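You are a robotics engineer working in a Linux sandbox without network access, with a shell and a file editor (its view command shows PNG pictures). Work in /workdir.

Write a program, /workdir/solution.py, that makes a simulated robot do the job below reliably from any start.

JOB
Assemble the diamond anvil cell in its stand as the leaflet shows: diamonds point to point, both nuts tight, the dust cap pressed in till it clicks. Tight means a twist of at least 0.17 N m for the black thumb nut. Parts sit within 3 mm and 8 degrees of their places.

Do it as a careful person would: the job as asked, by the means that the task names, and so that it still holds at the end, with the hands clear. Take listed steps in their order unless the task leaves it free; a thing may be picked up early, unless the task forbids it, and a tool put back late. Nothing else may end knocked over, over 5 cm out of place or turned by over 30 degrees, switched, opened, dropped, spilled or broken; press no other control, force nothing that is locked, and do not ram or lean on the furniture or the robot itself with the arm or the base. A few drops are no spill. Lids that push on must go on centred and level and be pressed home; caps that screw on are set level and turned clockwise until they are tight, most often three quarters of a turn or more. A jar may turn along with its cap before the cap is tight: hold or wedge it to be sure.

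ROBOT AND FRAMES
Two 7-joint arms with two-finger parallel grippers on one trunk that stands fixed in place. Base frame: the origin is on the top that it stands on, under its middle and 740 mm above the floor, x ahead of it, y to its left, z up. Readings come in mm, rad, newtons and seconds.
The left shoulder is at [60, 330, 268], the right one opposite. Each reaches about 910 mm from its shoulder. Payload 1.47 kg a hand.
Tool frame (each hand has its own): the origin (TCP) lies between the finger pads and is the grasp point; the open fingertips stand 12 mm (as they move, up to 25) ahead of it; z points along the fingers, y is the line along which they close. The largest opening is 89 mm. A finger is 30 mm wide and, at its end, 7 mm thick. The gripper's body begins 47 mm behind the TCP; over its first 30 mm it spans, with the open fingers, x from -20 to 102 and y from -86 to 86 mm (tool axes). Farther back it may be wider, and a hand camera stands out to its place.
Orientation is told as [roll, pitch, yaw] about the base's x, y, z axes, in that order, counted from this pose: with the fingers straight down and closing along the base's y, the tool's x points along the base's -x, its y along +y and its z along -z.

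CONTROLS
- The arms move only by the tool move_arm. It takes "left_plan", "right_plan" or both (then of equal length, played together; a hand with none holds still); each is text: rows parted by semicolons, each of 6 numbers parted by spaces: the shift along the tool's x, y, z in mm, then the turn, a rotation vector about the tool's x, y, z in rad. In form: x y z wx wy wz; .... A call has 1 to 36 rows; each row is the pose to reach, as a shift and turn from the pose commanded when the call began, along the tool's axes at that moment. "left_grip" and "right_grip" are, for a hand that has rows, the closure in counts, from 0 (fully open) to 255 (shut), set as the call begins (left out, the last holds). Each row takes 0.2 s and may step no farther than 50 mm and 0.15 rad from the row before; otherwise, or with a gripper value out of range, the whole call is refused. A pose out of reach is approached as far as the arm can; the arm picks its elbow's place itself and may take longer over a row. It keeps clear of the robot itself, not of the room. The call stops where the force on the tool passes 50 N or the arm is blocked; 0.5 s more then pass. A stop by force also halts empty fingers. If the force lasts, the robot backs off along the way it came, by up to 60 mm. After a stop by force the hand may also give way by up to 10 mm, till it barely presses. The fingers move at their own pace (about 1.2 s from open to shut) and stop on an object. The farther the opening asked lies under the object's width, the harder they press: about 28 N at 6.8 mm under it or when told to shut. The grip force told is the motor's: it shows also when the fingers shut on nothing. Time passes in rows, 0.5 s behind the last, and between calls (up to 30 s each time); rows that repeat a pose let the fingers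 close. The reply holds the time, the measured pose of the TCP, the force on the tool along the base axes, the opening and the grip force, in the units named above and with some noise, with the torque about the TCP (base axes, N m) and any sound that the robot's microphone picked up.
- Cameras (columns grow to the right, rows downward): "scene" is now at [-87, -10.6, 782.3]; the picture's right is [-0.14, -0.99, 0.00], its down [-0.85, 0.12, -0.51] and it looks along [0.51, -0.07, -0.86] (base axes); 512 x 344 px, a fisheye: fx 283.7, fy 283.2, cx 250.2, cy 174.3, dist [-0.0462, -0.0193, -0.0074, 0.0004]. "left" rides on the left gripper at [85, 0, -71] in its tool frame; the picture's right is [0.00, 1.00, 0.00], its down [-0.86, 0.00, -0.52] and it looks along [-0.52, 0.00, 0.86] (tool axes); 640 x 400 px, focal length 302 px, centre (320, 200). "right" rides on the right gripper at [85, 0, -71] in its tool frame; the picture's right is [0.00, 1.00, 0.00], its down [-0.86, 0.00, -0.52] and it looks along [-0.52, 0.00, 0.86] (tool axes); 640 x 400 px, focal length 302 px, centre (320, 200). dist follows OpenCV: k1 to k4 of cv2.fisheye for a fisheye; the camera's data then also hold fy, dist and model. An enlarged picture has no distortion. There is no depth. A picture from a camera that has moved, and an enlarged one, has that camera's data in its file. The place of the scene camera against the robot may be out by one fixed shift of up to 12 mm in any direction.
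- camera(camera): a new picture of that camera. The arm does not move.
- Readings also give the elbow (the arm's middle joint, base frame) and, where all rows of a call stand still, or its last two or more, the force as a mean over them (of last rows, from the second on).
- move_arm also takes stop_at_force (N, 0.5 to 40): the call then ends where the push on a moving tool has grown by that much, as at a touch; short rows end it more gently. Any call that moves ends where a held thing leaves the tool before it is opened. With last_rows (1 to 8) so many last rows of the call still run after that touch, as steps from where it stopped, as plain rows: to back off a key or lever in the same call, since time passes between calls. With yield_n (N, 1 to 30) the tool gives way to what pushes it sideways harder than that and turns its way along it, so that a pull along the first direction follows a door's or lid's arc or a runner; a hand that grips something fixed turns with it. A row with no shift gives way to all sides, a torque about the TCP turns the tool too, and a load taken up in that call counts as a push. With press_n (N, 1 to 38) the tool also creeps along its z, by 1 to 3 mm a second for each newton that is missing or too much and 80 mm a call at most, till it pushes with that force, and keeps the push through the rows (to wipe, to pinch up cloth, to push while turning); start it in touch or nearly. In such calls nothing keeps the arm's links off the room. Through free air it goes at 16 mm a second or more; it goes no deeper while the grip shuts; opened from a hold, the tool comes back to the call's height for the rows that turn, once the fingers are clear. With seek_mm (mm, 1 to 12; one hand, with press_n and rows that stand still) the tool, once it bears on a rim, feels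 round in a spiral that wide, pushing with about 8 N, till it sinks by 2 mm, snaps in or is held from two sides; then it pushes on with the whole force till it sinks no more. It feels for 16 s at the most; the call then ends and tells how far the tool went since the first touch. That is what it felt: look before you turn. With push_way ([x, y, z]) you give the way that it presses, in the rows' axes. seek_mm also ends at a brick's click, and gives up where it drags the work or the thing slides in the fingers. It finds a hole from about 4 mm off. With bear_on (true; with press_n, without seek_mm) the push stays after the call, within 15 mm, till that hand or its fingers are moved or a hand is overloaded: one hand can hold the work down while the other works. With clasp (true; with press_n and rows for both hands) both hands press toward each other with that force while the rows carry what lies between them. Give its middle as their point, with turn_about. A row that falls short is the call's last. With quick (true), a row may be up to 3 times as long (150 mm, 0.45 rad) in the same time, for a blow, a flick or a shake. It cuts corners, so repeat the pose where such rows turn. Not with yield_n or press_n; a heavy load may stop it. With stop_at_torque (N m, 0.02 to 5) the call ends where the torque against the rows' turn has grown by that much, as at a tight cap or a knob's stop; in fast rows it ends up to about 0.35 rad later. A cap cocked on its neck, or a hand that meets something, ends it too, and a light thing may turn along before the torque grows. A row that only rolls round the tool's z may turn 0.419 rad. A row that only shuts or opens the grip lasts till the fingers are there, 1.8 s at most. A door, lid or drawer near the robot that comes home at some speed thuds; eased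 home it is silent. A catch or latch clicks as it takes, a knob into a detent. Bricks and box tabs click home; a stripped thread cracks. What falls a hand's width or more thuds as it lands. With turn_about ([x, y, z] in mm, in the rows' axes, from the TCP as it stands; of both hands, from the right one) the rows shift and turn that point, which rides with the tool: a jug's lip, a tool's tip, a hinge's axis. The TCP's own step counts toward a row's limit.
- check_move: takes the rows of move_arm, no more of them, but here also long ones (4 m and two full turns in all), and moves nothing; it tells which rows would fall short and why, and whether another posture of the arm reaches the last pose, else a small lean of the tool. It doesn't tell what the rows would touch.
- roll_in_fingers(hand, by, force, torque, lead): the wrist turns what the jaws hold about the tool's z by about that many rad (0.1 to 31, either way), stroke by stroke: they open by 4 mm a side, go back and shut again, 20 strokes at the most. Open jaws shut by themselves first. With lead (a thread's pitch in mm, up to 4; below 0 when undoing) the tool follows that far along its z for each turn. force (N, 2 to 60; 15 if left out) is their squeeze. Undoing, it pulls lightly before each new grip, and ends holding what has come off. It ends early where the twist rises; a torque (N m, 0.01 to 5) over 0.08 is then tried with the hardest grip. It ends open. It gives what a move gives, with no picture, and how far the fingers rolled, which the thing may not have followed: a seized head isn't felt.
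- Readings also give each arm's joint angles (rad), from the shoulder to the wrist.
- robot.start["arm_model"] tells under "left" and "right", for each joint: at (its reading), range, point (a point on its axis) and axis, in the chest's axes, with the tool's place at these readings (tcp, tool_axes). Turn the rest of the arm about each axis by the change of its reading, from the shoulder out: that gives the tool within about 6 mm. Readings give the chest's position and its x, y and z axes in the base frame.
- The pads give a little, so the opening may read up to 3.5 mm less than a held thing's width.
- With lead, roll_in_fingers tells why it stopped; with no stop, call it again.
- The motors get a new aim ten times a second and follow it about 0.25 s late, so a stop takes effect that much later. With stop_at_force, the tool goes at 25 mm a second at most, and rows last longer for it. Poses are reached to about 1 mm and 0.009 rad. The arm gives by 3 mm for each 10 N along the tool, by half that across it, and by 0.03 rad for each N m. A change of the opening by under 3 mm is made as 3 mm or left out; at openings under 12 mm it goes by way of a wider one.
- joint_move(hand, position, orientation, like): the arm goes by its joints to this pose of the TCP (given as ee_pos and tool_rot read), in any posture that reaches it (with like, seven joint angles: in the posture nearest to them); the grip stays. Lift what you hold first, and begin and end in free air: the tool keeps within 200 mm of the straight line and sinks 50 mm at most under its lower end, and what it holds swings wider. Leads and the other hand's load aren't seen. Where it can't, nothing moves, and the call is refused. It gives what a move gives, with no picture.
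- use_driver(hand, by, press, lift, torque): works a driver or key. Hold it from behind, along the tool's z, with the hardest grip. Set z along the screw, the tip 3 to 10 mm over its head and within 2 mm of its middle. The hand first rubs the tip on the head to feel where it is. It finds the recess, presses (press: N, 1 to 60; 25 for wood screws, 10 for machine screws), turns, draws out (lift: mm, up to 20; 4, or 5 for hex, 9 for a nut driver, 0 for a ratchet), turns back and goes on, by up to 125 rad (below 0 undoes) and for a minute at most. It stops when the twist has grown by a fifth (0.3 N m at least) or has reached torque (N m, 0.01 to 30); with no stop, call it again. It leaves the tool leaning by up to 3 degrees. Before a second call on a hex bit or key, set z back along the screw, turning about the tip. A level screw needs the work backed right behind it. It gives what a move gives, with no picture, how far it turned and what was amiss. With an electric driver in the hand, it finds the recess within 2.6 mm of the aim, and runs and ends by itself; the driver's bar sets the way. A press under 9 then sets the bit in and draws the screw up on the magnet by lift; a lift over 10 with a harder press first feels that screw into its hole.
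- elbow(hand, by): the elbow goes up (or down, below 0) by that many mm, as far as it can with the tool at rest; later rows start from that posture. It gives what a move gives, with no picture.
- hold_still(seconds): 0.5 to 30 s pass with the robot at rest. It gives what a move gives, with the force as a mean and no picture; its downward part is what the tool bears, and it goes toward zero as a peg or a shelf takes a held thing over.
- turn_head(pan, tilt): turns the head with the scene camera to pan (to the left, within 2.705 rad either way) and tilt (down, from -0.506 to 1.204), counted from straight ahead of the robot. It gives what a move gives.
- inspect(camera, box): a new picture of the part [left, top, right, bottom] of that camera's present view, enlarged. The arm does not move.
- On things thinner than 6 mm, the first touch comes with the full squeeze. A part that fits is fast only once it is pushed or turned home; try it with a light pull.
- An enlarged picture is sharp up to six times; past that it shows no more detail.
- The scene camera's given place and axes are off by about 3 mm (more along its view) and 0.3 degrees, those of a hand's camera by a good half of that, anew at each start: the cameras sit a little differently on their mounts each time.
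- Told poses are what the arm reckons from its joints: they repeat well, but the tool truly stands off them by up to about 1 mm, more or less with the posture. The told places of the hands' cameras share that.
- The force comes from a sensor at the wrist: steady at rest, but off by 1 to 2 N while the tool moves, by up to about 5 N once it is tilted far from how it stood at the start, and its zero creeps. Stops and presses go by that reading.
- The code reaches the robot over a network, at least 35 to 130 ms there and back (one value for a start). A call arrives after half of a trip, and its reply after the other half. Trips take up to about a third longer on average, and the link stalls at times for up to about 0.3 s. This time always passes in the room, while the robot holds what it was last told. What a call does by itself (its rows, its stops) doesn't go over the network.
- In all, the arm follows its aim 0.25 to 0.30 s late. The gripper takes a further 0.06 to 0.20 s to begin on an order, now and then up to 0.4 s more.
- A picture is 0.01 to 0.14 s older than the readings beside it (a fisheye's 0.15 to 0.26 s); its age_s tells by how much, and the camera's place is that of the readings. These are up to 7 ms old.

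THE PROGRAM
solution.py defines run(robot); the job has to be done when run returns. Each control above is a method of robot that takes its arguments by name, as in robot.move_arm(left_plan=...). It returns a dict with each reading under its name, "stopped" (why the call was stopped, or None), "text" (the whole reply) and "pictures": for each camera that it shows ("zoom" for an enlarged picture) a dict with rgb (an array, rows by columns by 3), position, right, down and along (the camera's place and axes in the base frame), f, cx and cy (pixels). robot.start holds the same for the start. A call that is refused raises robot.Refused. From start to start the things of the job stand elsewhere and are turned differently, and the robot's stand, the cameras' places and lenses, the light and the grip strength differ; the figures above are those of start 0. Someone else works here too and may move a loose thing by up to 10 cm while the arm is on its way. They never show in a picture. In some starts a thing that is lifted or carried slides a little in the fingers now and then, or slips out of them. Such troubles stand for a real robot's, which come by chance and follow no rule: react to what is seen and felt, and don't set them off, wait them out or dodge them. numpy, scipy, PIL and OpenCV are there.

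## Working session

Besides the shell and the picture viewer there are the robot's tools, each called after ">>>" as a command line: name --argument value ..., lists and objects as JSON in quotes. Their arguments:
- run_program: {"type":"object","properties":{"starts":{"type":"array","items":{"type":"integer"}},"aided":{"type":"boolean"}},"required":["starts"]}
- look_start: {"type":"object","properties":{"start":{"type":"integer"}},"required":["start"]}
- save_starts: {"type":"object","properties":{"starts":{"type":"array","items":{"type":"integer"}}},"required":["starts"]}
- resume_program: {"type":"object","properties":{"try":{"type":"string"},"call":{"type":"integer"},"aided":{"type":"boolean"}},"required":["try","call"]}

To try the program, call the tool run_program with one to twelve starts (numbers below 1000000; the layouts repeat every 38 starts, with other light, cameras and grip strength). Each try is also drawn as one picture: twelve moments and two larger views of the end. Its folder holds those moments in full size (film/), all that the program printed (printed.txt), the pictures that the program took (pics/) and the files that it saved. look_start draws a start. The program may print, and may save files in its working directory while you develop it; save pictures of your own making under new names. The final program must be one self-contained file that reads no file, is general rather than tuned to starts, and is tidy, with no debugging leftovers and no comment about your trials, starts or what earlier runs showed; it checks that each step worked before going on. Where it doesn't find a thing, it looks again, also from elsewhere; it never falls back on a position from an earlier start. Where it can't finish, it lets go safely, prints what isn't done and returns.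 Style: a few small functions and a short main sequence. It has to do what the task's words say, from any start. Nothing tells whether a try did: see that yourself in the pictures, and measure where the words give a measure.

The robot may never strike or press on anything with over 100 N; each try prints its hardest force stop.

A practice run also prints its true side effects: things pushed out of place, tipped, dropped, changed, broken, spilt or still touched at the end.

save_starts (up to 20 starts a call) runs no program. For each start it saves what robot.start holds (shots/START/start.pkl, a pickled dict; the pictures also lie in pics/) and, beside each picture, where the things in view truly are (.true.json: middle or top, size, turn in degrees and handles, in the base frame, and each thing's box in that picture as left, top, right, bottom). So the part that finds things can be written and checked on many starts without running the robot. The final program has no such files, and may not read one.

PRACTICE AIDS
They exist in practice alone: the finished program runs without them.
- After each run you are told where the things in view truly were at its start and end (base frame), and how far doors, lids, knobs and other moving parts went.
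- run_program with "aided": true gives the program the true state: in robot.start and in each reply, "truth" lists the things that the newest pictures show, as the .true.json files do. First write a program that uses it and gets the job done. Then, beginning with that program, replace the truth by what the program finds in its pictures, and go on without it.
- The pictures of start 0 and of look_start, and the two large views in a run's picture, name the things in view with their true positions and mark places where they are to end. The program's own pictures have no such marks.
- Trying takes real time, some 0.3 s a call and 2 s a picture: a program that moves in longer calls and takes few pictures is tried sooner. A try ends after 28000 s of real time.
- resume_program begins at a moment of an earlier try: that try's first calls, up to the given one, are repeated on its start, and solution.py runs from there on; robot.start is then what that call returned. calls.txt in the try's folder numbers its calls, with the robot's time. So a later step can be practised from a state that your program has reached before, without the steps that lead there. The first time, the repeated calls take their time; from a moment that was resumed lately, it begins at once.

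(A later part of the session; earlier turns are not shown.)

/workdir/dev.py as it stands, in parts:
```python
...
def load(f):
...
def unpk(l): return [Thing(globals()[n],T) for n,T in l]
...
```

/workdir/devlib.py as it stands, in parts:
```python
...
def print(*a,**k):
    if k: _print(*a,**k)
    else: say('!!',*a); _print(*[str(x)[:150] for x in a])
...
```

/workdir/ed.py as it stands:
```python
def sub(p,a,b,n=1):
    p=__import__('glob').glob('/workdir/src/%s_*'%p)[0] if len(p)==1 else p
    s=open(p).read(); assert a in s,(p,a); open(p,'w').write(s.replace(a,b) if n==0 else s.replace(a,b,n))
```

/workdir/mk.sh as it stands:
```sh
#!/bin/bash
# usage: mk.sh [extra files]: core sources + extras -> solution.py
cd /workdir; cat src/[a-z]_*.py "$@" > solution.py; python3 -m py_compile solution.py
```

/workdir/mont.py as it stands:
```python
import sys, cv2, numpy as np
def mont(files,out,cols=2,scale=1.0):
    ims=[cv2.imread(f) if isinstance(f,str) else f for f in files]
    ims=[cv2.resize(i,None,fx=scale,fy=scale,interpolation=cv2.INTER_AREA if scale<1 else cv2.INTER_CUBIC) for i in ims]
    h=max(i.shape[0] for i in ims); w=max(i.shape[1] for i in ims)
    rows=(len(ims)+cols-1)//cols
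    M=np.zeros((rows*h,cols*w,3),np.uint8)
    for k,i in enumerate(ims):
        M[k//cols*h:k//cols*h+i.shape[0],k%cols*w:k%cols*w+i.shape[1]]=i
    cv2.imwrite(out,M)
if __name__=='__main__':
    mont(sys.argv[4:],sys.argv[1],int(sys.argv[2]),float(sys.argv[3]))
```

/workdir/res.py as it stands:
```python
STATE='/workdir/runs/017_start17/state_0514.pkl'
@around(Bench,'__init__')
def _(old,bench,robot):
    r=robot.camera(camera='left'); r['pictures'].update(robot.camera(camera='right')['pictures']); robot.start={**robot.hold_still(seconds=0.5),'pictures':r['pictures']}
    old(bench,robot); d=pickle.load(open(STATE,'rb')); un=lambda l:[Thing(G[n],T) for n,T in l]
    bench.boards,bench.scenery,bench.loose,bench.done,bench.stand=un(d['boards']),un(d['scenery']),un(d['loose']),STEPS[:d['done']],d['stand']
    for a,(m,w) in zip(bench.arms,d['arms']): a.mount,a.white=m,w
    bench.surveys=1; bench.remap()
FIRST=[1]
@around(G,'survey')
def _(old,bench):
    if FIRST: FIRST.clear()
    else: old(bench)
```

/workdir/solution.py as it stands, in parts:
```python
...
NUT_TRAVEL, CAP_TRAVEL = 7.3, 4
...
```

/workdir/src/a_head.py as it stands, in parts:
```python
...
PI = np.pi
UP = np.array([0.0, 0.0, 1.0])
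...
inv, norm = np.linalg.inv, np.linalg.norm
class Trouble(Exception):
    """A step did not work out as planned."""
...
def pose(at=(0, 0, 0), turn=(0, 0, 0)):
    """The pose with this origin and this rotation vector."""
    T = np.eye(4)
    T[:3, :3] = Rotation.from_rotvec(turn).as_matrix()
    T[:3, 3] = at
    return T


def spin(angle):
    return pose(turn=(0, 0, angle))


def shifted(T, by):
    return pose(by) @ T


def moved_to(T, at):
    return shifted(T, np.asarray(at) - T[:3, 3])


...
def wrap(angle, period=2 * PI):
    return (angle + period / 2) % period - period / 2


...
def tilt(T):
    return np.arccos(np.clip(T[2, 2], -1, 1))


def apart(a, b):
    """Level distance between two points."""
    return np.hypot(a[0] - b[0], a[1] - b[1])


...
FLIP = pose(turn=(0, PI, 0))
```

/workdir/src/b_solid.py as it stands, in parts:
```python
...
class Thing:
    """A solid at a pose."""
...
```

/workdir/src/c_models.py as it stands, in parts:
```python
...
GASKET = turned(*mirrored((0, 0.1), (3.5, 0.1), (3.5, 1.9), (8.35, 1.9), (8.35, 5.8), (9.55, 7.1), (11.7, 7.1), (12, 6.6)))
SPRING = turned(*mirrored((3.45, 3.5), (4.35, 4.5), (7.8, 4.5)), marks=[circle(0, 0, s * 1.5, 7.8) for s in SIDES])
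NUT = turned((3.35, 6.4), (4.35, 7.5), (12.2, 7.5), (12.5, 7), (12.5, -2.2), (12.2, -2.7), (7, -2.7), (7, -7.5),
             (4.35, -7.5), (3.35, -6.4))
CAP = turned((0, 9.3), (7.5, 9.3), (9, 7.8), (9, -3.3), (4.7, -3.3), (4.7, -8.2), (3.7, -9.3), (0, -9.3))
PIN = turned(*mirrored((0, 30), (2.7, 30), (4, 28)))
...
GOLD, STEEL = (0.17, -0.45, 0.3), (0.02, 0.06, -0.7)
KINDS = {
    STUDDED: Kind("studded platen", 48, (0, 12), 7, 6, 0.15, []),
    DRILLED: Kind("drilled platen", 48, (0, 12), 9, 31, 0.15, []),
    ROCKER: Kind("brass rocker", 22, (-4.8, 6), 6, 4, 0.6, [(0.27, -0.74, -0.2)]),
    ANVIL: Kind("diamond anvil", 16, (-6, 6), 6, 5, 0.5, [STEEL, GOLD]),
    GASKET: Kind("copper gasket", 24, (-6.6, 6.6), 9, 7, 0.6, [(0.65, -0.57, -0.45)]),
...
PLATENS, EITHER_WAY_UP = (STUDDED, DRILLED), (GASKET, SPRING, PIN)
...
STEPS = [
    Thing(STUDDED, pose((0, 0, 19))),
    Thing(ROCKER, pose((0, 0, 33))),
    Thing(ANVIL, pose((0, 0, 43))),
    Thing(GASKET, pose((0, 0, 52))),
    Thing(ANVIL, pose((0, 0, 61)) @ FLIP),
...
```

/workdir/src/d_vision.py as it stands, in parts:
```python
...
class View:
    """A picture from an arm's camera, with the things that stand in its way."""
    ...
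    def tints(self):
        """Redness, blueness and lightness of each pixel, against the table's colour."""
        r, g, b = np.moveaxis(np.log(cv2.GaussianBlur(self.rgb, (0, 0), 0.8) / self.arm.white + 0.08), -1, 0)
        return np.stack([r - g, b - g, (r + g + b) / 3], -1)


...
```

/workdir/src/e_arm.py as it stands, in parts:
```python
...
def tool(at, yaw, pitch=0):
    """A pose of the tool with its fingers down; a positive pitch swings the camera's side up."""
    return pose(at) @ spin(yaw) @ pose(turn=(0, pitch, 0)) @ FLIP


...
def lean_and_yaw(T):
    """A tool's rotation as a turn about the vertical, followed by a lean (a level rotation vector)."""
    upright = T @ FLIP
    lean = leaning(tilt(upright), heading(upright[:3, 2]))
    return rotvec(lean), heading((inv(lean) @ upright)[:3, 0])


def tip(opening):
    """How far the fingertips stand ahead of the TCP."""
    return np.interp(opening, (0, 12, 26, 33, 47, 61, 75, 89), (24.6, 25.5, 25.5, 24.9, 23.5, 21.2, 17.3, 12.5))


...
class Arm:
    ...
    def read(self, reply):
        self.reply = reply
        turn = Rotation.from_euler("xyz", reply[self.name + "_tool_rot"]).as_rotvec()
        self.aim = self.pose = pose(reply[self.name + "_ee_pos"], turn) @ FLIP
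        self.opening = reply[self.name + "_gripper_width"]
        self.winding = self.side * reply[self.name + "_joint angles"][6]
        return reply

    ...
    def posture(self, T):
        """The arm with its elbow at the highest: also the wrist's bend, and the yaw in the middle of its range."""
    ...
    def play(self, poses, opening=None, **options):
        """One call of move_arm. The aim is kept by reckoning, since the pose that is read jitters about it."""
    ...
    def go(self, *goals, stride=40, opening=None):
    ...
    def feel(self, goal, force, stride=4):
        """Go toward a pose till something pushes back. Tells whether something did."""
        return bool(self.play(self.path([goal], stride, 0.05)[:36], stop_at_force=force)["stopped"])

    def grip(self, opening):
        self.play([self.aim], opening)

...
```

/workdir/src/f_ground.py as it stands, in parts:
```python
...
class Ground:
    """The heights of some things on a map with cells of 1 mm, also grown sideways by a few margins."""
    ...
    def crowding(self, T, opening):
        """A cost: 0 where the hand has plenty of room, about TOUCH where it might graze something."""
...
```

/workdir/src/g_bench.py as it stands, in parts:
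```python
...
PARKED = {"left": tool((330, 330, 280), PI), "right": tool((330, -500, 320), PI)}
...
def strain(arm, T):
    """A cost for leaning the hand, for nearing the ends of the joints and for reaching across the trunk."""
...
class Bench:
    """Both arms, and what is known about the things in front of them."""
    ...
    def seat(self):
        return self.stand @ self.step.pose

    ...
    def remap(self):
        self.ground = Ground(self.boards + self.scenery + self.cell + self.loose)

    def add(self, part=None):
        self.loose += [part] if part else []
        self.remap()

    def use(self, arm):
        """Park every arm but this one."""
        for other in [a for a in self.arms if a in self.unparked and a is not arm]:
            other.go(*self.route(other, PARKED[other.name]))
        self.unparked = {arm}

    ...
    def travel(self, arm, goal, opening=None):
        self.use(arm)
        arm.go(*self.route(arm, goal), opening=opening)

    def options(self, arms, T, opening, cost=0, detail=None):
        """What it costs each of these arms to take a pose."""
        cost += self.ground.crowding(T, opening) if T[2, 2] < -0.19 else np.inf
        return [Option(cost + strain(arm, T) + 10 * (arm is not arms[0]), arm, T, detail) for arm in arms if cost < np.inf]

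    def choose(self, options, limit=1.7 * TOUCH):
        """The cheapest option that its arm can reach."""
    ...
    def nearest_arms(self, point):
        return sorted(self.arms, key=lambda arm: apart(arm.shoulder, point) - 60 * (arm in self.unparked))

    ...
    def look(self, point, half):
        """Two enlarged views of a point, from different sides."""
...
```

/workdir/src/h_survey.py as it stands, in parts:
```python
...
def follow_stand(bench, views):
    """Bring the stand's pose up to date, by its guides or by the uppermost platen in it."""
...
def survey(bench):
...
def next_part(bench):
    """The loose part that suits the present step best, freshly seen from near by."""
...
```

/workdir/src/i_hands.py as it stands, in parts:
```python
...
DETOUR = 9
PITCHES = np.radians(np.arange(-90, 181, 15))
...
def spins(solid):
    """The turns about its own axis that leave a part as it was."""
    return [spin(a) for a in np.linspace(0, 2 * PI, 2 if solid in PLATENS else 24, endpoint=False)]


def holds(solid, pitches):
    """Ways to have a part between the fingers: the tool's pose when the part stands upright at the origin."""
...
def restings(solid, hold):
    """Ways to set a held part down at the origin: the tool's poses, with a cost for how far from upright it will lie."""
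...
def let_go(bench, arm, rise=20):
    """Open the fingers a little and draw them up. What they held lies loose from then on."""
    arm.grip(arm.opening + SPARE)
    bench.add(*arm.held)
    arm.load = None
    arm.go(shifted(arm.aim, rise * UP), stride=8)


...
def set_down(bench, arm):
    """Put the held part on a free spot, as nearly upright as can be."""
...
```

```bash
cd /workdir; W=330 ./lg 021_start17 '==' | head -120
```

```text
== step 7 DRILLED call 3 t 894.9 real 3 cpu 0
 #6 elbow {'hand': 'right', 'by': 300} [330.4, -500.1, 319.7] F [0.6, 0.2, 0.2] w 88.4 
 examine k1 [374.6 -76.9 65.4] -> DRILLED [374.5 -76.7 65.4] t0 h105 err [ 0.5 -0.7 0.4] true t0 | DRILLED:295/0.86 DRILLED:294/0.86
== step 8 SPRING call 11 t 908.3 real 16 cpu 1
 examine k2 [ 427.9 -228.4 4.5] -> SPRING [ 427.9 -228.6 4.5] t0 h0 err [-0.1 -0.6 -0.5] true t0 | SPRING:109/0.71 SPRING:109/0.71
 pick_up right cost 3.3 [ 438.8 -233.4 28. ] lean [-0. -0.] yaw -24 hold phi 0 at [12. 0. 23.5] w16 direct True 4s
 #21 {'sf': 5} [438.7, -232.9, 27.4] F [0.4, 0.0, 0.3] w 21.4 
 insert right cost 0.0 [ 372.4 -115.9 105.3] lean [-0.2 0. ] yaw -150 0s
 in hand k3 [-0.5 0.2 -0.3] [-0. -0.2 -0. ] err [ 0.6 -0.2 0.1] true t0 SPRING:51/0.82
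 stand k4 [0.1 0.1 0. ] -0.10
 insert right cost 0.0 [ 372.7 -115.4 104.9] lean [-0. -0.1] yaw -150 0s
 #30 {'sf': 4} [373.7, -115.2, 103.5] F [0.4, -0.1, 1.4] w 14.9 {'touch'}
== step 8 SPRING call 32 t 950.4 real 74 cpu 8
 examine k5 [ 384.4 -109.4 80. ] -> SPRING [ 383.5 -109. 81.6] t1 h-1 err [-0.5 -0. -0.4] true t0 | SPRING:102/0.74 SPRING:46/0.53
== step 9 SPRING call 38 t 957.3 real 82 cpu 9
 examine k6 [ 421.4 -319.1 7.7] -> SPRING [ 421.1 -319.2 6.7] t90 h-5 err [ 0.1 -0.2 -0.3] true t90 | SPRING:86/0.73 SPRING:74/0.67
 pick_up right cost 10.7 [ 433.1 -320.3 28.7] lean [0. 0.] yaw 175 hold phi 90 at [-12. 0. 22.] w16 direct False 4s
 #48 {'sf': 5} [432.7, -320.1, 28.4] F [0.3, 0.3, -0.1] w 22.1 
 set_down right cost 9.9 [ 288.9 -122.4 29.6] lean [-0. -0.] yaw -75 0s
 #53 {'sf': 4} [288.7, -123.0, 34.0] F [0.4, -0.2, -0.3] w 15.5 
 #54 {'sf': 3} [288.9, -122.8, 28.3] F [0.4, -0.1, 0.4] w 15.5 {'touch'}
== step 9 SPRING call 56 t 996.7 real 131 cpu 15
 examine k7 [ 291.9 -134.4 6.4] -> SPRING [ 291.8 -134.3 7.3] t90 h105 err [-0.2 -0.3 0.3] true t90 | SPRING:103/0.81 SPRING:101/0.81
 pick_up right cost 10.8 [ 288.7 -122.7 29.3] lean [-0. -0.] yaw -75 hold phi 90 at [-12. 0. 22.] w16 direct False 4s
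 #64 elbow {'hand': 'right', 'by': 300} [288.4, -104.6, 146.4] F [0.4, 0.0, -0.4] w 88.8 
 #67 {'sf': 5} [288.7, -122.5, 29.2] F [0.3, -0.2, 0.1] w 21.1 
 set_down right cost 9.3 [ 284.8 -110.1 29.7] lean [-0. -0.] yaw -75 0s
 #72 {'sf': 4} [284.8, -110.9, 34.1] F [0.5, -0.1, -0.2] w 15.5 
 #73 {'sf': 3} [284.8, -109.9, 29.0] F [0.6, 0.0, -0.1] w 15.5 {'touch'}
== step 9 SPRING call 75 t 1031.9 real 176 cpu 22
 examine k8 [ 288. -121.7 7. ] -> SPRING [ 287.8 -121.3 7.8] t90 h105 err [-0.2 -0.3 0.8] true t90 | SPRING:102/0.81 SPRING:102/0.81
 pick_up right cost 10.8 [ 284.8 -109.7 29.8] lean [-0. -0.] yaw -75 hold phi 90 at [-12. 0. 22.] w16 direct False 4s
 #85 {'sf': 5} [284.7, -109.4, 29.9] F [0.5, 0.2, 0.0] w 21.1 
 set_down right cost 9.3 [280.9 -98.1 29.9] lean [-0. -0.] yaw -75 0s
 #90 {'sf': 4} [280.7, -98.1, 35.1] F [0.5, 0.6, -0.1] w 15.5 
 #91 {'sf': 3} [280.9, -98.1, 30.0] F [0.2, 0.2, 0.5] w 15.5 {'touch'}
== step 9 SPRING call 93 t 1065.8 real 219 cpu 29
 examine k9 [ 283.9 -110.1 7.8] -> SPRING [ 284.1 -110.1 7.9] t90 h-75 err [ 0.1 -0.1 0.9] true t90 | SPRING:106/0.83 SPRING:104/0.82
 pick_up right cost 10.8 [281. -98.5 29.9] lean [-0. -0.] yaw -75 hold phi 90 at [-12. 0. 22.] w16 direct False 4s
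 #103 {'sf': 5} [281.2, -98.3, 29.7] F [0.5, 0.2, -0.1] w 21.4 
 set_down right cost 9.3 [204.9 38.1 29.2] lean [ 0. 60.] yaw 0 0s
 #109 elbow {'hand': 'right', 'by': 300} [204.4, 38.0, 143.7] F [0.4, 0.6, -0.5] w 15.5 
 #111 {'sf': 4} [205.0, 37.6, 34.6] F [0.7, 0.5, 0.2] w 15.5 
 #112 {'sf': 3} [204.9, 38.0, 29.4] F [1.0, 0.3, 0.6] w 15.5 {'touch'}
== step 9 SPRING call 114 t 1105.1 real 271 cpu 35
 #120 elbow {'hand': 'left', 'by': 300} [329.5, 329.9, 279.6] F [-0.1, 0.4, -0.2] w 54.1 
 examine k10 [192.1 37.9 8. ] -> SPRING [193.9 37.7 4.7] t179 h180 err [-0.1 -0.3 -0.3] true t0 | SPRING:74/0.59 SPRING:-16/0.29x
 pick_up left cost 0.1 [193.9 37.7 28.2] lean [0. 0.] yaw 114 hold phi 0 at [ 0. 0. 23.5] w16 direct True 1s
 #129 {'sf': 5} [193.9, 37.5, 28.6] F [-0.1, 0.2, -0.3] w 22.1 
 insert left cost 0.1 [365.3 -44. 105.3] lean [-0.2 0. ] yaw 75 0s
 in hand k11 [ 0.2 -0. 0.1] [ 0. -0.6 0.2] err [ 0.4 -0.1 -0.2] true t0 SPRING:62/0.90
 stand k12 [-0.1 0.2 -0. ] 0.25
 insert left cost 0.2 [365.2 -43.4 105.4] lean [-0.7 0.2] yaw 76 0s
 #138 {'sf': 4} [365.2, -43.4, 103.5] F [-0.2, 0.3, 1.0] w 15.5 {'touch'}
== step 9 SPRING call 140 t 1150.3 real 322 cpu 38
 examine k13 [364.3 -43. 79.4] -> SPRING [365.3 -44.1 81.9] t1 h-0 err [ 0.3 -0.1 -0.1] true t0 | SPRING:113/0.78 SPRING:-10/0.30x
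== step 10 NUT call 147 t 1164.1 real 336 cpu 39
 examine k14 [ 375.7 -309. 15.8] -> NUT [ 375.7 -309.2 15.8] t1 h-2 err [-0.3 -0.2 -0.2] true t0 | NUT:169/0.73 NUT:169/0.73
 pick_up right cost 0.1 [ 375.7 -309.2 38.7] lean [0. 0.] yaw -177 hold phi 0 at [ 0. 0. 22.9] w25 direct True 1s
 #157 {'sf': 5} [375.5, -309.3, 38.9] F [0.4, 0.2, -0.1] w 30.7 
 insert right cost 0.0 [ 383.4 -109.1 116.7] lean [-0.1 -0.1] yaw -149 0s
 in hand k15 [-0.2 -0.1 -0.1] [-0.4 0.3 0.2] err [-0.6 0.3 0.1] true t0 NUT:83/0.86
 stand k16 [-0. -0.1 0. ] 0.13
 insert right cost 0.1 [ 383.9 -109.3 116.6] lean [0.1 0.5] yaw -149 0s
 #165 elbow {'hand': 'right', 'by': 300} [341.0, -96.9, 194.4] F [0.7, -0.2, -0.1] w 24.8 
 #167 {'sf': 4} [383.9, -109.4, 123.2] F [0.3, 0.1, 0.6] w 24.8 {'touch'}
 #168 roll_in_fingers {'hand': 'right', 'by': 31, 'lead': 1, 'torque': 0.28} [383.3, -109.1, 120.7] F [0.6, 0.1, -0.1] w 37.6 {'fingers rolled': 19.024, 'strokes': 7}
 #169 roll_in_fingers {'hand': 'right', 'by': 31, 'lead': 1, 'torque': 0.28} [382.6, -108.6, 118.6] F [0.7, -0.2, -0.5] w 37.6 {'fingers rolled': 15.359, 'strokes': 6}
 #170 roll_in_fingers {'hand': 'right', 'by': 31, 'lead': 1, 'torque': 0.28} [382.4, -108.8, 116.8] F [0.8, 0.2, 0.0] w 37.6 {'fingers rolled': 15.708, 'strokes': 6}
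 #171 roll_in_fingers {'hand': 'right', 'by': 31, 'lead': 1, 'torque': 0.28} [383.0, -108.6, 115.3] F [0.6, -0.2, -0.3] w 37.0 {'the twist at the wrist rose to the torque asked for', 'fingers rolled': 6.388, 'strokes': 6}
== step 10 NUT call 173 t 1434.3 real 874 cpu 42
 #175 elbow {'hand': 'right', 'by': 300} [383.2, -108.5, 135.3] F [0.6, -0.1, -0.2] w 42.9 
 examine k17 [ 383.7 -108.4 92.3] -> NUT [ 382.9 -109.4 91.1] t1 h46 err [-0.1 -0.4 0.1] true t0 | NUT:204/0.80 NUT:204/0.80
 pick_up right cost 0.1 [ 382.9 -109.4 114. ] lean [-0. 0.] yaw -144 hold phi 0 at [ 0. 0. 22.9] w25 direct True 1s
 #184 {'sf': 5} [383.2, -109.5, 114.0] F [0.6, 0.0, 0.1] w 30.4 
 insert right cost 0.0 [ 383.1 -109.4 116. ] lean [-0.2 0. ] yaw -149 0s
 #188  [341.7, -96.3, 194.6] F [0.3, -0.1, -0.1] w 0.0 {'stopped in row 4 (right hand): the held thing left the tool'}
!! thumb nut: the right arm stopped in row 4 (right hand): the held thing left the tool
look round k18
 examine k19 [ 383. -109.7 97.5] -> None | NUT:-50/0.20x NUT:-82/0.17x
 #214 elbow {'hand': 'right', 'by': 300} [170.1, -126.7, 146.0] F [0.7, 0.1, -0.1] w 88.4 
 examine k20 [ 144 -142 7] -> SPRING [ 143.4 -142.3 5. ] t0 h0 err [ 0.4 -0.3 0. ] true t0 | CAP:25/0.44x ROCKER:-28/0.24x GASKET:-72/0.24x SPRING:136/0.80 NUT:-61/0.21x ANVIL:6/0.38x
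 examine k21 [ 226 -172 7] -> None | CAP:10/0.39x ROCKER:12/0.40x GASKET:10/0.37x SPRING:15/0.42x NUT:-1/0.35x ANVIL:12/0.41x
 examine k22 [ 382 -214 14] -> ANVIL [ 382.3 -213.5 16. ] t180 h180 err [125.3 -89.5 -13. ] true t90 | CAP:16/0.42x ROCKER:1/0.36x GASKET:-8/0.32x SPRING:27/0.45x NUT:-35/0.26x ANVIL:40/0.53
 examine k23 [ 378 -262 14] -> ANVIL [ 378.8 -261.4 16. ] t180 h180 err [ 121.8 -137.4 -13. ] true t90 | CAP:9/0.39x ROCKER:-0/0.35x GASKET:-3/0.34x SPRING:33/0.48x NUT:-33/0.25x ANVIL:40/0.54
 examine k24 [ 260 -352 14] -> None | CAP:19/0.49x ROCKER:12/0.42x GASKET:22/0.50x SPRING:12/0.52x NUT:9/0.40x ANVIL:10/0.40x
 examine k25 [ 252 -140 7] -> None | CAP:-6/0.32x ROCKER:-12/0.30x GASKET:-23/0.29x SPRING:18/0.43x NUT:-26/0.29x ANVIL:10/0.39x
== step 10 NUT call 246 t 1575.8 real 1052 cpu 80
 examine k26 [ 389.1 -393.3 11. ] -> NUT [ 389.5 -393.5 11.1] t53 h-94 err [ 0.5 -0.5 0.1] true t53 | NUT:177/0.81 NUT:169/0.79
 pick_up right cost 11.2 [ 389.1 -398.7 35.8] lean [ 8.1 -0.6] yaw -94 hold phi 45 at [ 1.7 0. 25.2] w25 direct False 1s
 #256 {'sf': 5} [388.5, -398.9, 35.6] F [0.8, 0.0, -0.2] w 31.7 
 set_down right cost 2.5 [ 175.5 -228.6 31.8] lean [-26. 15.] yaw -120 0s
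 #261 {'sf': 4} [176.1, -228.1, 42.0] F [1.6, -0.1, 0.4] w 24.1 {'touch'}
== step 10 NUT call 263 t 1613.6 real 1101 cpu 83
 examine k27 [ 170.8 -237.3 19.5] -> NUT [ 172. -235.2 7.7] t1 h-2 err [ 0. -0.2 -0.3] true t0 | NUT:130/0.63 NUT:-84/0.16x
 pick_up right cost 9.7 [ 176.3 -230.1 31.7] lean [-22.9 19.4] yaw -130 hold phi 30 at [ 6.2 0. 24.1] w25 direct False 4s
 #273 {'sf': 5} [176.4, -229.9, 40.6] F [1.1, -0.1, 0.0] w 30.7 {'touch'}
!! thumb nut: the fingers met something on the way down
look round k28
 examine k29 [ 382.9 -109.7 97.5] -> None | NUT:-43/0.22x NUT:-86/0.16x
 examine k30 [ 170 -238 7] -> NUT [ 172.2 -235. 7.9] t0 h-2 err [ 0.2 0. -0.1] true t0 | CAP:7/0.38x ROCKER:20/0.42x GASKET:-1/0.35x SPRING:7/0.38x NUT:185/0.75 ANVIL:25/0.46x
 examine k31 [ 226 -172 7] -> None | CAP:16/0.42x ROCKER:30/0.48x GASKET:35/0.43x SPRING:28/0.45x NUT:8/0.37x ANVIL:11/0.40x
 examine k32 [ 224 -436 7] -> None | CAP:-21/0.25x ROCKER:28/0.47x GASKET:-20/0.30x SPRING:-7/0.32x NUT:-23/0.28x ANVIL:15/0.42x
 #313 elbow {'hand': 'right', 'by': 300} [230.5, -377.5, 198.7] F [0.6, 0.0, -0.2] w 88.8 
 #317 elbow {'hand': 'right', 'by': 300} [278.7, -374.7, 153.8] F [0.5, -0.2, -0.3] w 88.8 
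 examine k33 [ 260 -352 14] -> None | CAP:15/0.46x ROCKER:21/0.45x GASKET:18/0.45x SPRING:16/0.53x NUT:12/0.43x ANVIL:7/0.52x
 look left cost 8.1 [507.3 219.7 146.6] lean [-0. -0.] yaw -81 0s
 examine k34 [512 190 7] -> None | CAP:-26/0.24x ROCKER:-5/0.33x GASKET:-85/0.15x SPRING:-17/0.28x NUT:-67/0.17x ANVIL:-16/0.28x
 examine k35 [ 472 -458 7] -> NUT [ 463.6 -466.7 15.1] t16 h-175 err [ 231.6 -289.7 -15.9] true t89 | CAP:27/0.46x ROCKER:40/0.47x GASKET:56/0.44x SPRING:23/0.43x NUT:42/0.45 ANVIL:32/0.51x
== step 10 NUT call 334 t 1758.4 real 1267 cpu 119
 #339 elbow {'hand': 'right', 'by': 300} [204.8, -238.2, 164.5] F [0.6, 0.2, -0.2] w 88.8 
 examine k36 [ 172.2 -235. 7.9] -> NUT [ 172.1 -234.9 7.7] t0 h-2 err [ 0.1 0.1 -0.3] true t0 | NUT:207/0.79 NUT:220/0.82
 pick_up right cost 10.3 [ 172.8 -228.2 31.7] lean [-29.8 3.3] yaw -96 hold phi 30 at [ 6.2 0. 24.1] w25 direct False 5s
 #345 {'sf': 5} [173.0, -228.3, 31.6] F [1.3, -0.6, 0.1] w 31.4 
 set_down right cost 0.5 [ 176.8 -223.1 31.5] lean [-21.2 21.2] yaw -135 0s
 #350 {'sf': 4} [177.1, -223.6, 40.0] F [1.1, 0.0, -0.6] w 24.1 {'touch'}
== step 10 NUT call 352 t 1798.2 real 1317 cpu 126
 examine k37 [ 172.3 -228.3 16. ] -> NUT [ 172.7 -227.8 7.9] t0 h-2 err [-0.3 0.2 -0.1] true t0 | NUT:119/0.60 NUT:-45/0.25x
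 pick_up right cost 9.7 [ 173.7 -221.2 31.9] lean [-29.7 4.2] yaw -98 hold phi 30 at [ 6.2 0. 24.1] w25 direct False 5s
 #362 {'sf': 5} [174.1, -221.8, 39.8] F [1.4, -0.5, -0.3] w 30.7 {'touch'}
```

```bash
cd /workdir && export OMP_NUM_THREADS=1 OPENBLAS_NUM_THREADS=1 && cat >> dev.py <<'EOF'
def fake_arm(name):
    a=Arm.__new__(Arm); a.name=name; a.side=1 if name=='left' else -1; a.shoulder=np.array([60,330*a.side,268]); a.load=None; a.pose=a.aim=PARKED[name]; a.opening=88; return a
def fake_bench(run,call):
    d=pickle.load(open('/workdir/runs/%s/state_%04d.pkl'%(run,call),'rb')); b=Bench.__new__(Bench)
    b.arms=[fake_arm('left'),fake_arm('right')]; b.unparked={b.arms[1]}; b.surveys=1; b.failed_grasps=[]
    b.boards,b.scenery,b.loose,b.done,b.stand=unpk(d['boards']),unpk(d['scenery']),unpk(d['loose']),STEPS[:d['done']],d['stand']; b.remap(); return b
def mk(at,lean,yaw): return pose(at,np.radians([*lean,0]))@spin(np.radians(yaw))@FLIP
def post_str(a,T):
    P=a.posture(T); return 'span %.0f bend %.2f wound %.2f strain %.1f'%(norm(P.wrist-a.shoulder),P.bend,wrap(lean_and_yaw(T)[1]-P.easy_yaw),strain(a,T))
EOF
cat > t20.py <<'EOF'
from dev import *
b=fake_bench('021_start17',56); a=b.arms[1]; bare=Ground([])
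hold=[h for h in holds(SPRING,PITCHES) if np.allclose(inv(h.pose)[:3,3],(-12,0,22),atol=.3) and abs(tilt(h.pose)-PI/2)<.01 and h.width>10]
for h in hold:
    print('hold',h.cost)
    for c,T in restings(SPRING,h): print('  pitch %.0f cost %.1f crowd %.1f'%(np.degrees(lean_and_yaw(T)[0][1]),c,bare.crowding(T,h.width+6)),T[:3,3])
for T in mk((175.5,-228.6,41),(-26,15),-120),mk((176.3,-230.1,41),(-22.9,19.4),-130),mk((172.8,-228.2,31.7),(-29.8,3.3),-96),mk((173.7,-221.2,40),(-29.7,4.2),-98),mk((204.9,38.1,29.2),(0,60),0): print(post_str(a,T), a.posture(T).wrist)
print(post_str(b.arms[0],tool((172,-235,31),PI/2)))
EOF
python3 t20.py; grep -E '#(261|273|350|362) ' runs/021_start17/log.txt | cut -c1-400
```

```text
hold 0.6700000000000002
  pitch -15 cost 10.9 crowd 27.5 [-17.29   0.    26.84]
  pitch -10 cost 9.8 crowd 10.8 [-15.64   0.    28.04]
  pitch -5 cost 9.2 crowd 0.0 [-13.87   0.    29.03]
  pitch -0 cost 9.0 crowd 0.0 [-12.    0.   29.8]
  pitch 5 cost 9.2 crowd 0.0 [-10.04   0.    31.12]
  pitch 10 cost 9.8 crowd 0.0 [-8.    0.   32.21]
  pitch 15 cost 10.9 crowd 0.0 [-5.9   0.   33.05]
  pitch 75 cost 19.9 crowd 0.9 [18.14  0.   23.65]
hold 0.6700000000000002
  pitch -15 cost 10.9 crowd 27.5 [-17.29   0.    26.84]
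  pitch -10 cost 9.8 crowd 10.8 [-15.64   0.    28.04]
  pitch -5 cost 9.2 crowd 0.0 [-13.87   0.    29.03]
  pitch -0 cost 9.0 crowd 0.0 [-12.    0.   29.8]
  pitch 5 cost 9.2 crowd 0.0 [-10.04   0.    31.12]
  pitch 10 cost 9.8 crowd 0.0 [-8.    0.   32.21]
  pitch 15 cost 10.9 crowd 0.0 [-5.9   0.   33.05]
  pitch 60 cost 2.3 crowd 0.0 [13.05  0.   29.19]
  pitch 65 cost 1.6 crowd 0.0 [14.87  0.   27.55]
  pitch 70 cost 1.0 crowd 0.0 [16.57  0.   25.7 ]
  pitch 75 cost 0.6 crowd 0.9 [18.14  0.   23.65]
span 209 bend 0.98 wound 0.11 strain 0.3 [ 197.6  -174.25  292.68]
span 212 bend 0.98 wound 0.06 strain 0.3 [ 210.72 -183.47  292.85]
span 193 bend 0.91 wound 0.23 strain 0.9 [ 162.66 -167.49  282.69]
span 201 bend 0.95 wound 0.22 strain 0.3 [ 165.78 -160.28  291.02]
span 472 bend 1.46 wound 2.75 strain 6.4 [383.66   9.21 213.58]
span 500 bend 0.74 wound -0.20 strain 0.9
      #261 move_arm {'stop_at_force': 4} [176.1, -228.1, 42.0] F [1.6, -0.1, 0.4] w 24.1 {'stopped': 'touch'}
      #273 move_arm {'stop_at_force': 5} [176.4, -229.9, 40.6] F [1.1, -0.1, 0.0] w 30.7 {'stopped': 'touch'}
      #350 move_arm {'stop_at_force': 4} [177.1, -223.6, 40.0] F [1.1, 0.0, -0.6] w 24.1 {'stopped': 'touch'}
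      #362 move_arm {'stop_at_force': 5} [174.1, -221.8, 39.8] F [1.4, -0.5, -0.3] w 30.7 {'stopped': 'touch'}
```

```bash
cd /workdir && export OMP_NUM_THREADS=1 OPENBLAS_NUM_THREADS=1
cat > src/j_main.py <<'EOF'


# ---------------------------------------------------------------- the job

NUT_TWIST, CAP_PUSH = 0.25, 38
TRIES = 8


def in_its_seat(bench, part):
    """Whether a part stands squarely in its seat; a nut or the cap may still stand proud."""
    off = inv(bench.seat) @ part.pose
    upright = abs(off[2, 2]) if part.solid in EITHER_WAY_UP else off[2, 2]
    square = part.solid not in PLATENS or abs(off[1, 0]) < 0.06
    return square and upright > np.cos(0.1) and norm(off[:2, 3]) < 2.3 and -2.3 < off[2, 3] < PROUD.get(part.solid, 0) + 2.3


def screw_down(arm):
    """Turn the nut between the fingers till it is tight."""
    arm.load = None
    for _ in range(7):
        stop = arm.read(arm.robot.roll_in_fingers(hand=arm.name, by=31, lead=1, torque=NUT_TWIST))["stopped"]
        if stop:
            break
    if "torque asked for" not in (stop or ""):
        raise Trouble("it does not get tight")


def press_home(bench, cap):
    """Press on the cap with shut fingers till it clicks."""
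    top = cap.at + (9.3 + tip(0)) * UP
    _, arm, T, _ = bench.choose([option for turn in spins(CAP)
                                 for option in bench.options(bench.nearest_arms(top), moved_to(turn @ FLIP, top), 0)])
    bench.travel(arm, shifted(T, 20 * UP), 0)
    if not arm.feel(shifted(T, -6 * UP), 3, 2):
        raise Trouble("the fingers did not meet it")
    for n in (10, 20, 30, 38):
        reply = arm.play([arm.aim] * 8, press_n=n)
    arm.go(shifted(arm.aim, 25 * UP), stride=8)


def advance(bench):
    """Look at the present step's part: tick it off if it is in and fast, else bring it nearer to that."""
    part = next_part(bench)
    if not in_its_seat(bench, part) and norm(part.at - bench.seat[:3, 3]) < 15:
        follow_stand(bench, bench.look(bench.stand[:3, 3] + 40 * UP, 65))
    if not in_its_seat(bench, part):
        arm, direct = pick_up(bench, part)
        (insert if direct else set_down)(bench, arm)
        if direct and part.solid is NUT:
            screw_down(arm)
            bench.fast = bench.step
        let_go(bench, arm)
    elif part.solid is NUT and bench.fast is not bench.step:
        arm, _ = take_hold(bench, part)
        screw_down(arm)
        bench.fast = bench.step
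        let_go(bench, arm)
    elif part.solid is CAP and bench.fast is not bench.step:
        press_home(bench, part)
        bench.fast = bench.step
    else:
        bench.done.append(bench.step)
    if bench.fast is bench.step:
        bench.add(Thing(part.solid, bench.seat))


def run(robot):
    bench, tries, lost = Bench(robot), Counter(), True
    while len(bench.done) < len(STEPS) and tries[bench.step] < TRIES:
        tries[bench.step] += 1
        try:
            if lost:
                survey(bench)
                lost = False
            advance(bench)
        except (Trouble, robot.Refused) as trouble:
            print(f"{KINDS[bench.step.solid].name}: {trouble}")
            lost = True
    try:
        empty_hands(bench)
        bench.use(None)
    except (Trouble, robot.Refused) as trouble:
        print("The hands are not clear:", trouble)
    for step in STEPS[len(bench.done):]:
        print("Not done:", KINDS[step.solid].name)
EOF
python3 - <<'EOF'
from ed import sub
sub('g','20 * (wound - 2.5)','20 * (wound - 2.8)')
sub('c','''# width: between the fingers; band: the stretch of its axis that they can grip; bite: how much of that is free at its seat;
# run: how far it slides to its seat; steady: the tilt from which it drops back upright; colours: see tints().
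Kind = namedtuple("Kind", "name width band bite run steady colours")''','''# width: between the fingers; band: the stretch of its axis that they can grip; bite: how much of that is free at its seat;
# run: how far it slides to its seat; steady: the tilt from which it drops back upright;
# score: the least that its edges score in a picture; colours: see View.tints.
Kind = namedtuple("Kind", "name width band bite run steady score colours")''')
for a,b in (('6, 0.15, []','6, 0.15, 70, []'),('31, 0.15, []','31, 0.15, 70, []'),('4, 0.6, [(0.27','4, 0.6, 40, [(0.27'),('0.5, [STEEL','0.5, 26, [STEEL'),('0.6, [(0.65','0.6, 45, [(0.65'),('9, 0, []','9, 0, 15, []'),('0.6, [(-0.17','0.6, 26, [(-0.17'),('8, 2, 0.4, [(','8, 11, 0.4, 40, [('),('0.18, [(1.0','0.18, 22, [(1.0')): sub('c',a,b)
sub('c','0, 93.5)','0, 91.2)')
sub('c','''(GASKET, SPRING, PIN)
''','''(GASKET, SPRING, PIN)
PROUD = {NUT: 9.2, CAP: 5}  # how far over its seat a part stands before it is screwed or pressed home
''')
sub('d','(70 if match.solid in PLATENS else 12)','KINDS[match.solid].score')
sub('i','''        wobble = abs(tilt(part.pose) - quarters * PI / 2) / (0.33 if quarters else KINDS[solid].steady + 1e-6)
        if wobble < 1 and (quarters or solid is not PIN):
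            yield DETOUR * quarters + 3''','''        askew = abs(tilt(part.pose) - quarters * PI / 2)
        quarters %= 2 if solid in EITHER_WAY_UP else 4
        wobble = askew / (0.33 if quarters else KINDS[solid].steady + 1e-6)
        if wobble < 1 and (quarters or solid is not PIN):
            yield 2 * DETOUR * quarters + 3''')
sub('i','''def pick_up(bench, part):
    """Gives the arm that holds the part, and whether it can go straight to its seat."""
''','''def take_hold(bench, part):
    """Close a hand on a part. Gives its arm, and whether the part can go straight to its seat in this hold."""
''')
sub('i','''    arm.go(shifted(arm.aim, 25 * UP), stride=8)
    bench.failed_grasps.pop()
    return arm, direct
''','''    bench.failed_grasps.pop()
    return arm, direct


def pick_up(bench, part):
    """Take hold of a part and lift it, but not with the cell hanging on it."""
    arm, direct = take_hold(bench, part)
    start, in_cell = arm.aim, apart(part.at, bench.stand[:3, 3]) < 45
    if arm.feel(shifted(start, 25 * UP), (8 if part.solid in PLATENS else 4) if in_cell else 40):
        arm.go(start)
        let_go(bench, arm)
        raise Trouble("it is stuck")
    return arm, direct
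''')
sub('i','''3, 1.2)
    let_go(bench, arm)
''','''3, 1.2)


def empty_hands(bench):
    for arm in bench.arms:
        if arm.load:
            arm.grip(0)
            if arm.opening > 4:
                set_down(bench, arm)
                let_go(bench, arm)
            arm.load = None
''')
sub('i','''    """Put the held part on''','''    """Bring the held part down on''')
sub('i','''    if arm.load.solid is NUT:
        T = shifted(T, NUT_TRAVEL * UP)
''','')
sub('i','T[2, 3] + CAP_TRAVEL * (arm.load.solid is CAP)','T[2, 3] + PROUD.get(arm.load.solid, 0)')
sub('h','''    bench.remap()
    take_stock''','''    bench.remap()
    empty_hands(bench)
    take_stock''')
EOF
(cat res.py; echo "STEPS[8:]=STEPS[-1:]") > res2.py; ./mk.sh devlib.py res2.py
```

```text
(no output)
```

>>> resume_program --try "017_start17" --call 514 --aided true

```text
start 17: the program ran to its end; ended at 908 s after 11 calls; force stops 0; side effects: none; picture: runs/022_start17/film.png
truly, at the start (base frame, mm): blue loading stand middle [374.0, -76.0, 13.0], turned -75.0 degrees; diamond anvil middle [337.0, -160.0, 8.0], turned 175.0 degrees; studded platen middle [386.0, 89.0, 46.0], turned 140.0 degrees; drilled platen middle [226.0, 173.0, 11.0], turned -76.0 degrees; copper gasket ring middle [263.0, -249.0, 15.0], turned 40.0 degrees; guide pin middle [382.0, -213.0, 38.0], turned 86.0 degrees; blue spring stack middle [421.0, -319.0, 7.0], turned -95.0 degrees; guide pin middle [379.0, -261.0, 38.0], turned 86.0 degrees; blue spring stack middle [428.0, -228.0, 5.0], turned 122.0 degrees; black thumb nut middle [376.0, -309.0, 16.0], turned 86.0 degrees; black thumb nut middle [389.0, -393.0, 11.0], turned -156.0 degrees; anvil cell leaflet middle [575.0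, -45.0, 133.0], turned -92.0 degrees; sponge middle [511.0, -620.0, 126.0]; platen board middle [340.0, 109.0, 4.0], turned -94.0 degrees; lint-free cloth middle [318.0, -605.0, 111.0], its own corners [[408.0, -675.0, 111.0], [388.0, -519.0, 112.0], [232.0, -536.0, 113.0], [252.0, -692.0, 111.0]], 100% lying open; anvil board middle [313.0, -280.0, 11.0], turned -94.0 degrees
truly, at the end (base frame, mm): blue loading stand middle [374.0, -76.0, 13.0], turned -75.0 degrees; studded platen middle [374.0, -76.0, 57.0], turned 105.0 degrees; drilled platen middle [374.0, -76.0, 71.0], turned -75.0 degrees; diamond anvil middle [374.0, -77.0, 60.0], turned -178.0 degrees; guide pin middle [395.0, -88.0, 52.0], turned 118.0 degrees; blue spring stack middle [421.0, -319.0, 7.0], turned -95.0 degrees; guide pin middle [354.0, -65.0, 52.0], turned 124.0 degrees; blue spring stack middle [428.0, -228.0, 5.0], turned 122.0 degrees; black thumb nut middle [376.0, -309.0, 16.0], turned 86.0 degrees; black thumb nut middle [389.0, -393.0, 11.0], turned -156.0 degrees; red dust cap middle [240.0, -399.0, 9.0], turned 172.0 degrees; anvil cell leaflet middle [575.0, -45.0, 133.0], turned -92.0 degrees; platen board middle [340.0, 109.0, 4.0], turned -94.0 degrees; anvil board middle [313.0, -280.0, 11.0], turned -94.0 degrees; blue lab t-shirt middle [543.0, 318.0, 48.0], its own corners (two of the hem, then the upper outer ends) [[541.0, 413.0, 8.0], [561.0, 307.0, 6.0], [419.0, 407.0, 16.0], [607.0, 383.0, 5.0]], the middle of its top edge [503.0, 210.0, 8.0], 12% lying open; laundry basket middle [520.0, 312.0, 45.0], turned 176.0 degrees
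CRASH
```

```bash
cd /workdir; W=300 ./lg 022_start17 '== step 8' | head -70
```

```text
(no output)
```

```bash
cd /workdir && tail -4 runs/022_start17/log.txt; python3 - <<'EOF'
from ed import sub
sub('g','self.stand, self.ground, self.failed_grasps = None, None, []','self.stand, self.ground, self.fast, self.failed_grasps = None, None, None, []')
sub('j','''        press_home(bench, part)
        bench.fast = bench.step
    else:
        bench.done.append(bench.step)
    if bench.fast is bench.step:
        bench.add(Thing(part.solid, bench.seat))
''','''        press_home(bench, part)
    else:
        bench.done.append(bench.step)
''')
sub('j','''            screw_down(arm)
            bench.fast = bench.step
''','''            screw_down(bench, arm)
''')
sub('j','''        screw_down(arm)
        bench.fast = bench.step
''','''        screw_down(bench, arm)
''')
sub('j','def screw_down(arm):','def screw_down(bench, arm):')
sub('j','''        raise Trouble("it does not get tight")
''','''        raise Trouble("it does not get tight")
    bench.fastened()
''')
sub('j','''25 * UP), stride=8)
''','''25 * UP), stride=8)
    bench.fastened()
''')
sub('g','''    def use(self, arm):''','''    def fastened(self):
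        self.fast = self.step
        self.add(Thing(self.step.solid, self.seat))

    def use(self, arm):''')
EOF
./mk.sh devlib.py res2.py; python3 -m pyflakes solution.py 2>&1 | head
```

```text
       ^^^^^^^^^^
AttributeError: 'Bench' object has no attribute 'fast'

end t 908.3 real 17 cpu 1
python3.13: No module named pyflakes
```

>>> resume_program --try "017_start17" --call 514 --aided true

```text
start 17: the program ran to its end; ended at 1340 s after 245 calls; force stops 0; side effects: none; picture: runs/023_start17/film.png
truly, at the start (base frame, mm): blue loading stand middle [374.0, -76.0, 13.0], turned -75.0 degrees; diamond anvil middle [337.0, -160.0, 8.0], turned 175.0 degrees; studded platen middle [386.0, 89.0, 46.0], turned 140.0 degrees; drilled platen middle [226.0, 173.0, 11.0], turned -76.0 degrees; copper gasket ring middle [263.0, -249.0, 15.0], turned 40.0 degrees; guide pin middle [382.0, -213.0, 38.0], turned 86.0 degrees; blue spring stack middle [421.0, -319.0, 7.0], turned -95.0 degrees; guide pin middle [379.0, -261.0, 38.0], turned 86.0 degrees; blue spring stack middle [428.0, -228.0, 5.0], turned 122.0 degrees; black thumb nut middle [376.0, -309.0, 16.0], turned 86.0 degrees; black thumb nut middle [389.0, -393.0, 11.0], turned -156.0 degrees; anvil cell leaflet middle [575.0, -45.0, 133.0], turned -92.0 degrees; sponge middle [511.0, -620.0, 126.0]; platen board middle [340.0, 109.0, 4.0], turned -94.0 degrees; lint-free cloth middle [318.0, -605.0, 111.0], its own corners [[408.0, -675.0, 111.0], [388.0, -519.0, 112.0], [232.0, -536.0, 113.0], [252.0, -692.0, 111.0]], 100% lying open; anvil board middle [313.0, -280.0, 11.0], turned -94.0 degrees
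truly, at the end (base frame, mm): blue loading stand middle [375.0, -76.0, 13.0], turned -75.0 degrees; studded platen middle [375.0, -75.0, 57.0], turned 105.0 degrees; drilled platen middle [375.0, -75.0, 71.0], turned -75.0 degrees; guide pin middle [396.0, -87.0, 52.0], turned 118.0 degrees; blue spring stack middle [421.0, -319.0, 7.0], turned -95.0 degrees; guide pin middle [355.0, -64.0, 52.0], turned 124.0 degrees; blue spring stack middle [428.0, -228.0, 5.0], turned 122.0 degrees; black thumb nut middle [376.0, -309.0, 16.0], turned 86.0 degrees; black thumb nut middle [389.0, -393.0, 11.0], turned -156.0 degrees; red dust cap middle [375.0, -75.0, 81.0], turned 128.0 degrees; lint-free cloth middle [318.0, -605.0, 111.0], its own corners [[408.0, -675.0, 111.0], [388.0, -519.0, 112.0], [232.0, -536.0, 113.0], [252.0, -692.0, 111.0]], 100% lying open; sponge middle [511.0, -620.0, 126.0]; blue lab t-shirt middle [543.0, 318.0, 48.0], its own corners (two of the hem, then the upper outer ends) [[541.0, 413.0, 8.0], [561.0, 307.0, 6.0], [419.0, 407.0, 16.0], [607.0, 383.0, 5.0]], the middle of its top edge [503.0, 210.0, 8.0], 12% lying open; laundry basket middle [520.0, 312.0, 45.0], turned 176.0 degrees; platen board middle [340.0, 109.0, 4.0], turned -94.0 degrees; lint-free cloth middle [304.0, -804.0, 111.0], its own corners [[385.0, -885.0, 114.0], [385.0, -727.0, 111.0], [227.0, -726.0, 112.0], [228.0, -883.0, 111.0]], 100% lying open
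dust cap: the right arm fell short
dust cap: the right arm fell short
dust cap: the right arm fell short
dust cap: the right arm fell short
dust cap: the right arm fell short
Not done: dust cap
```

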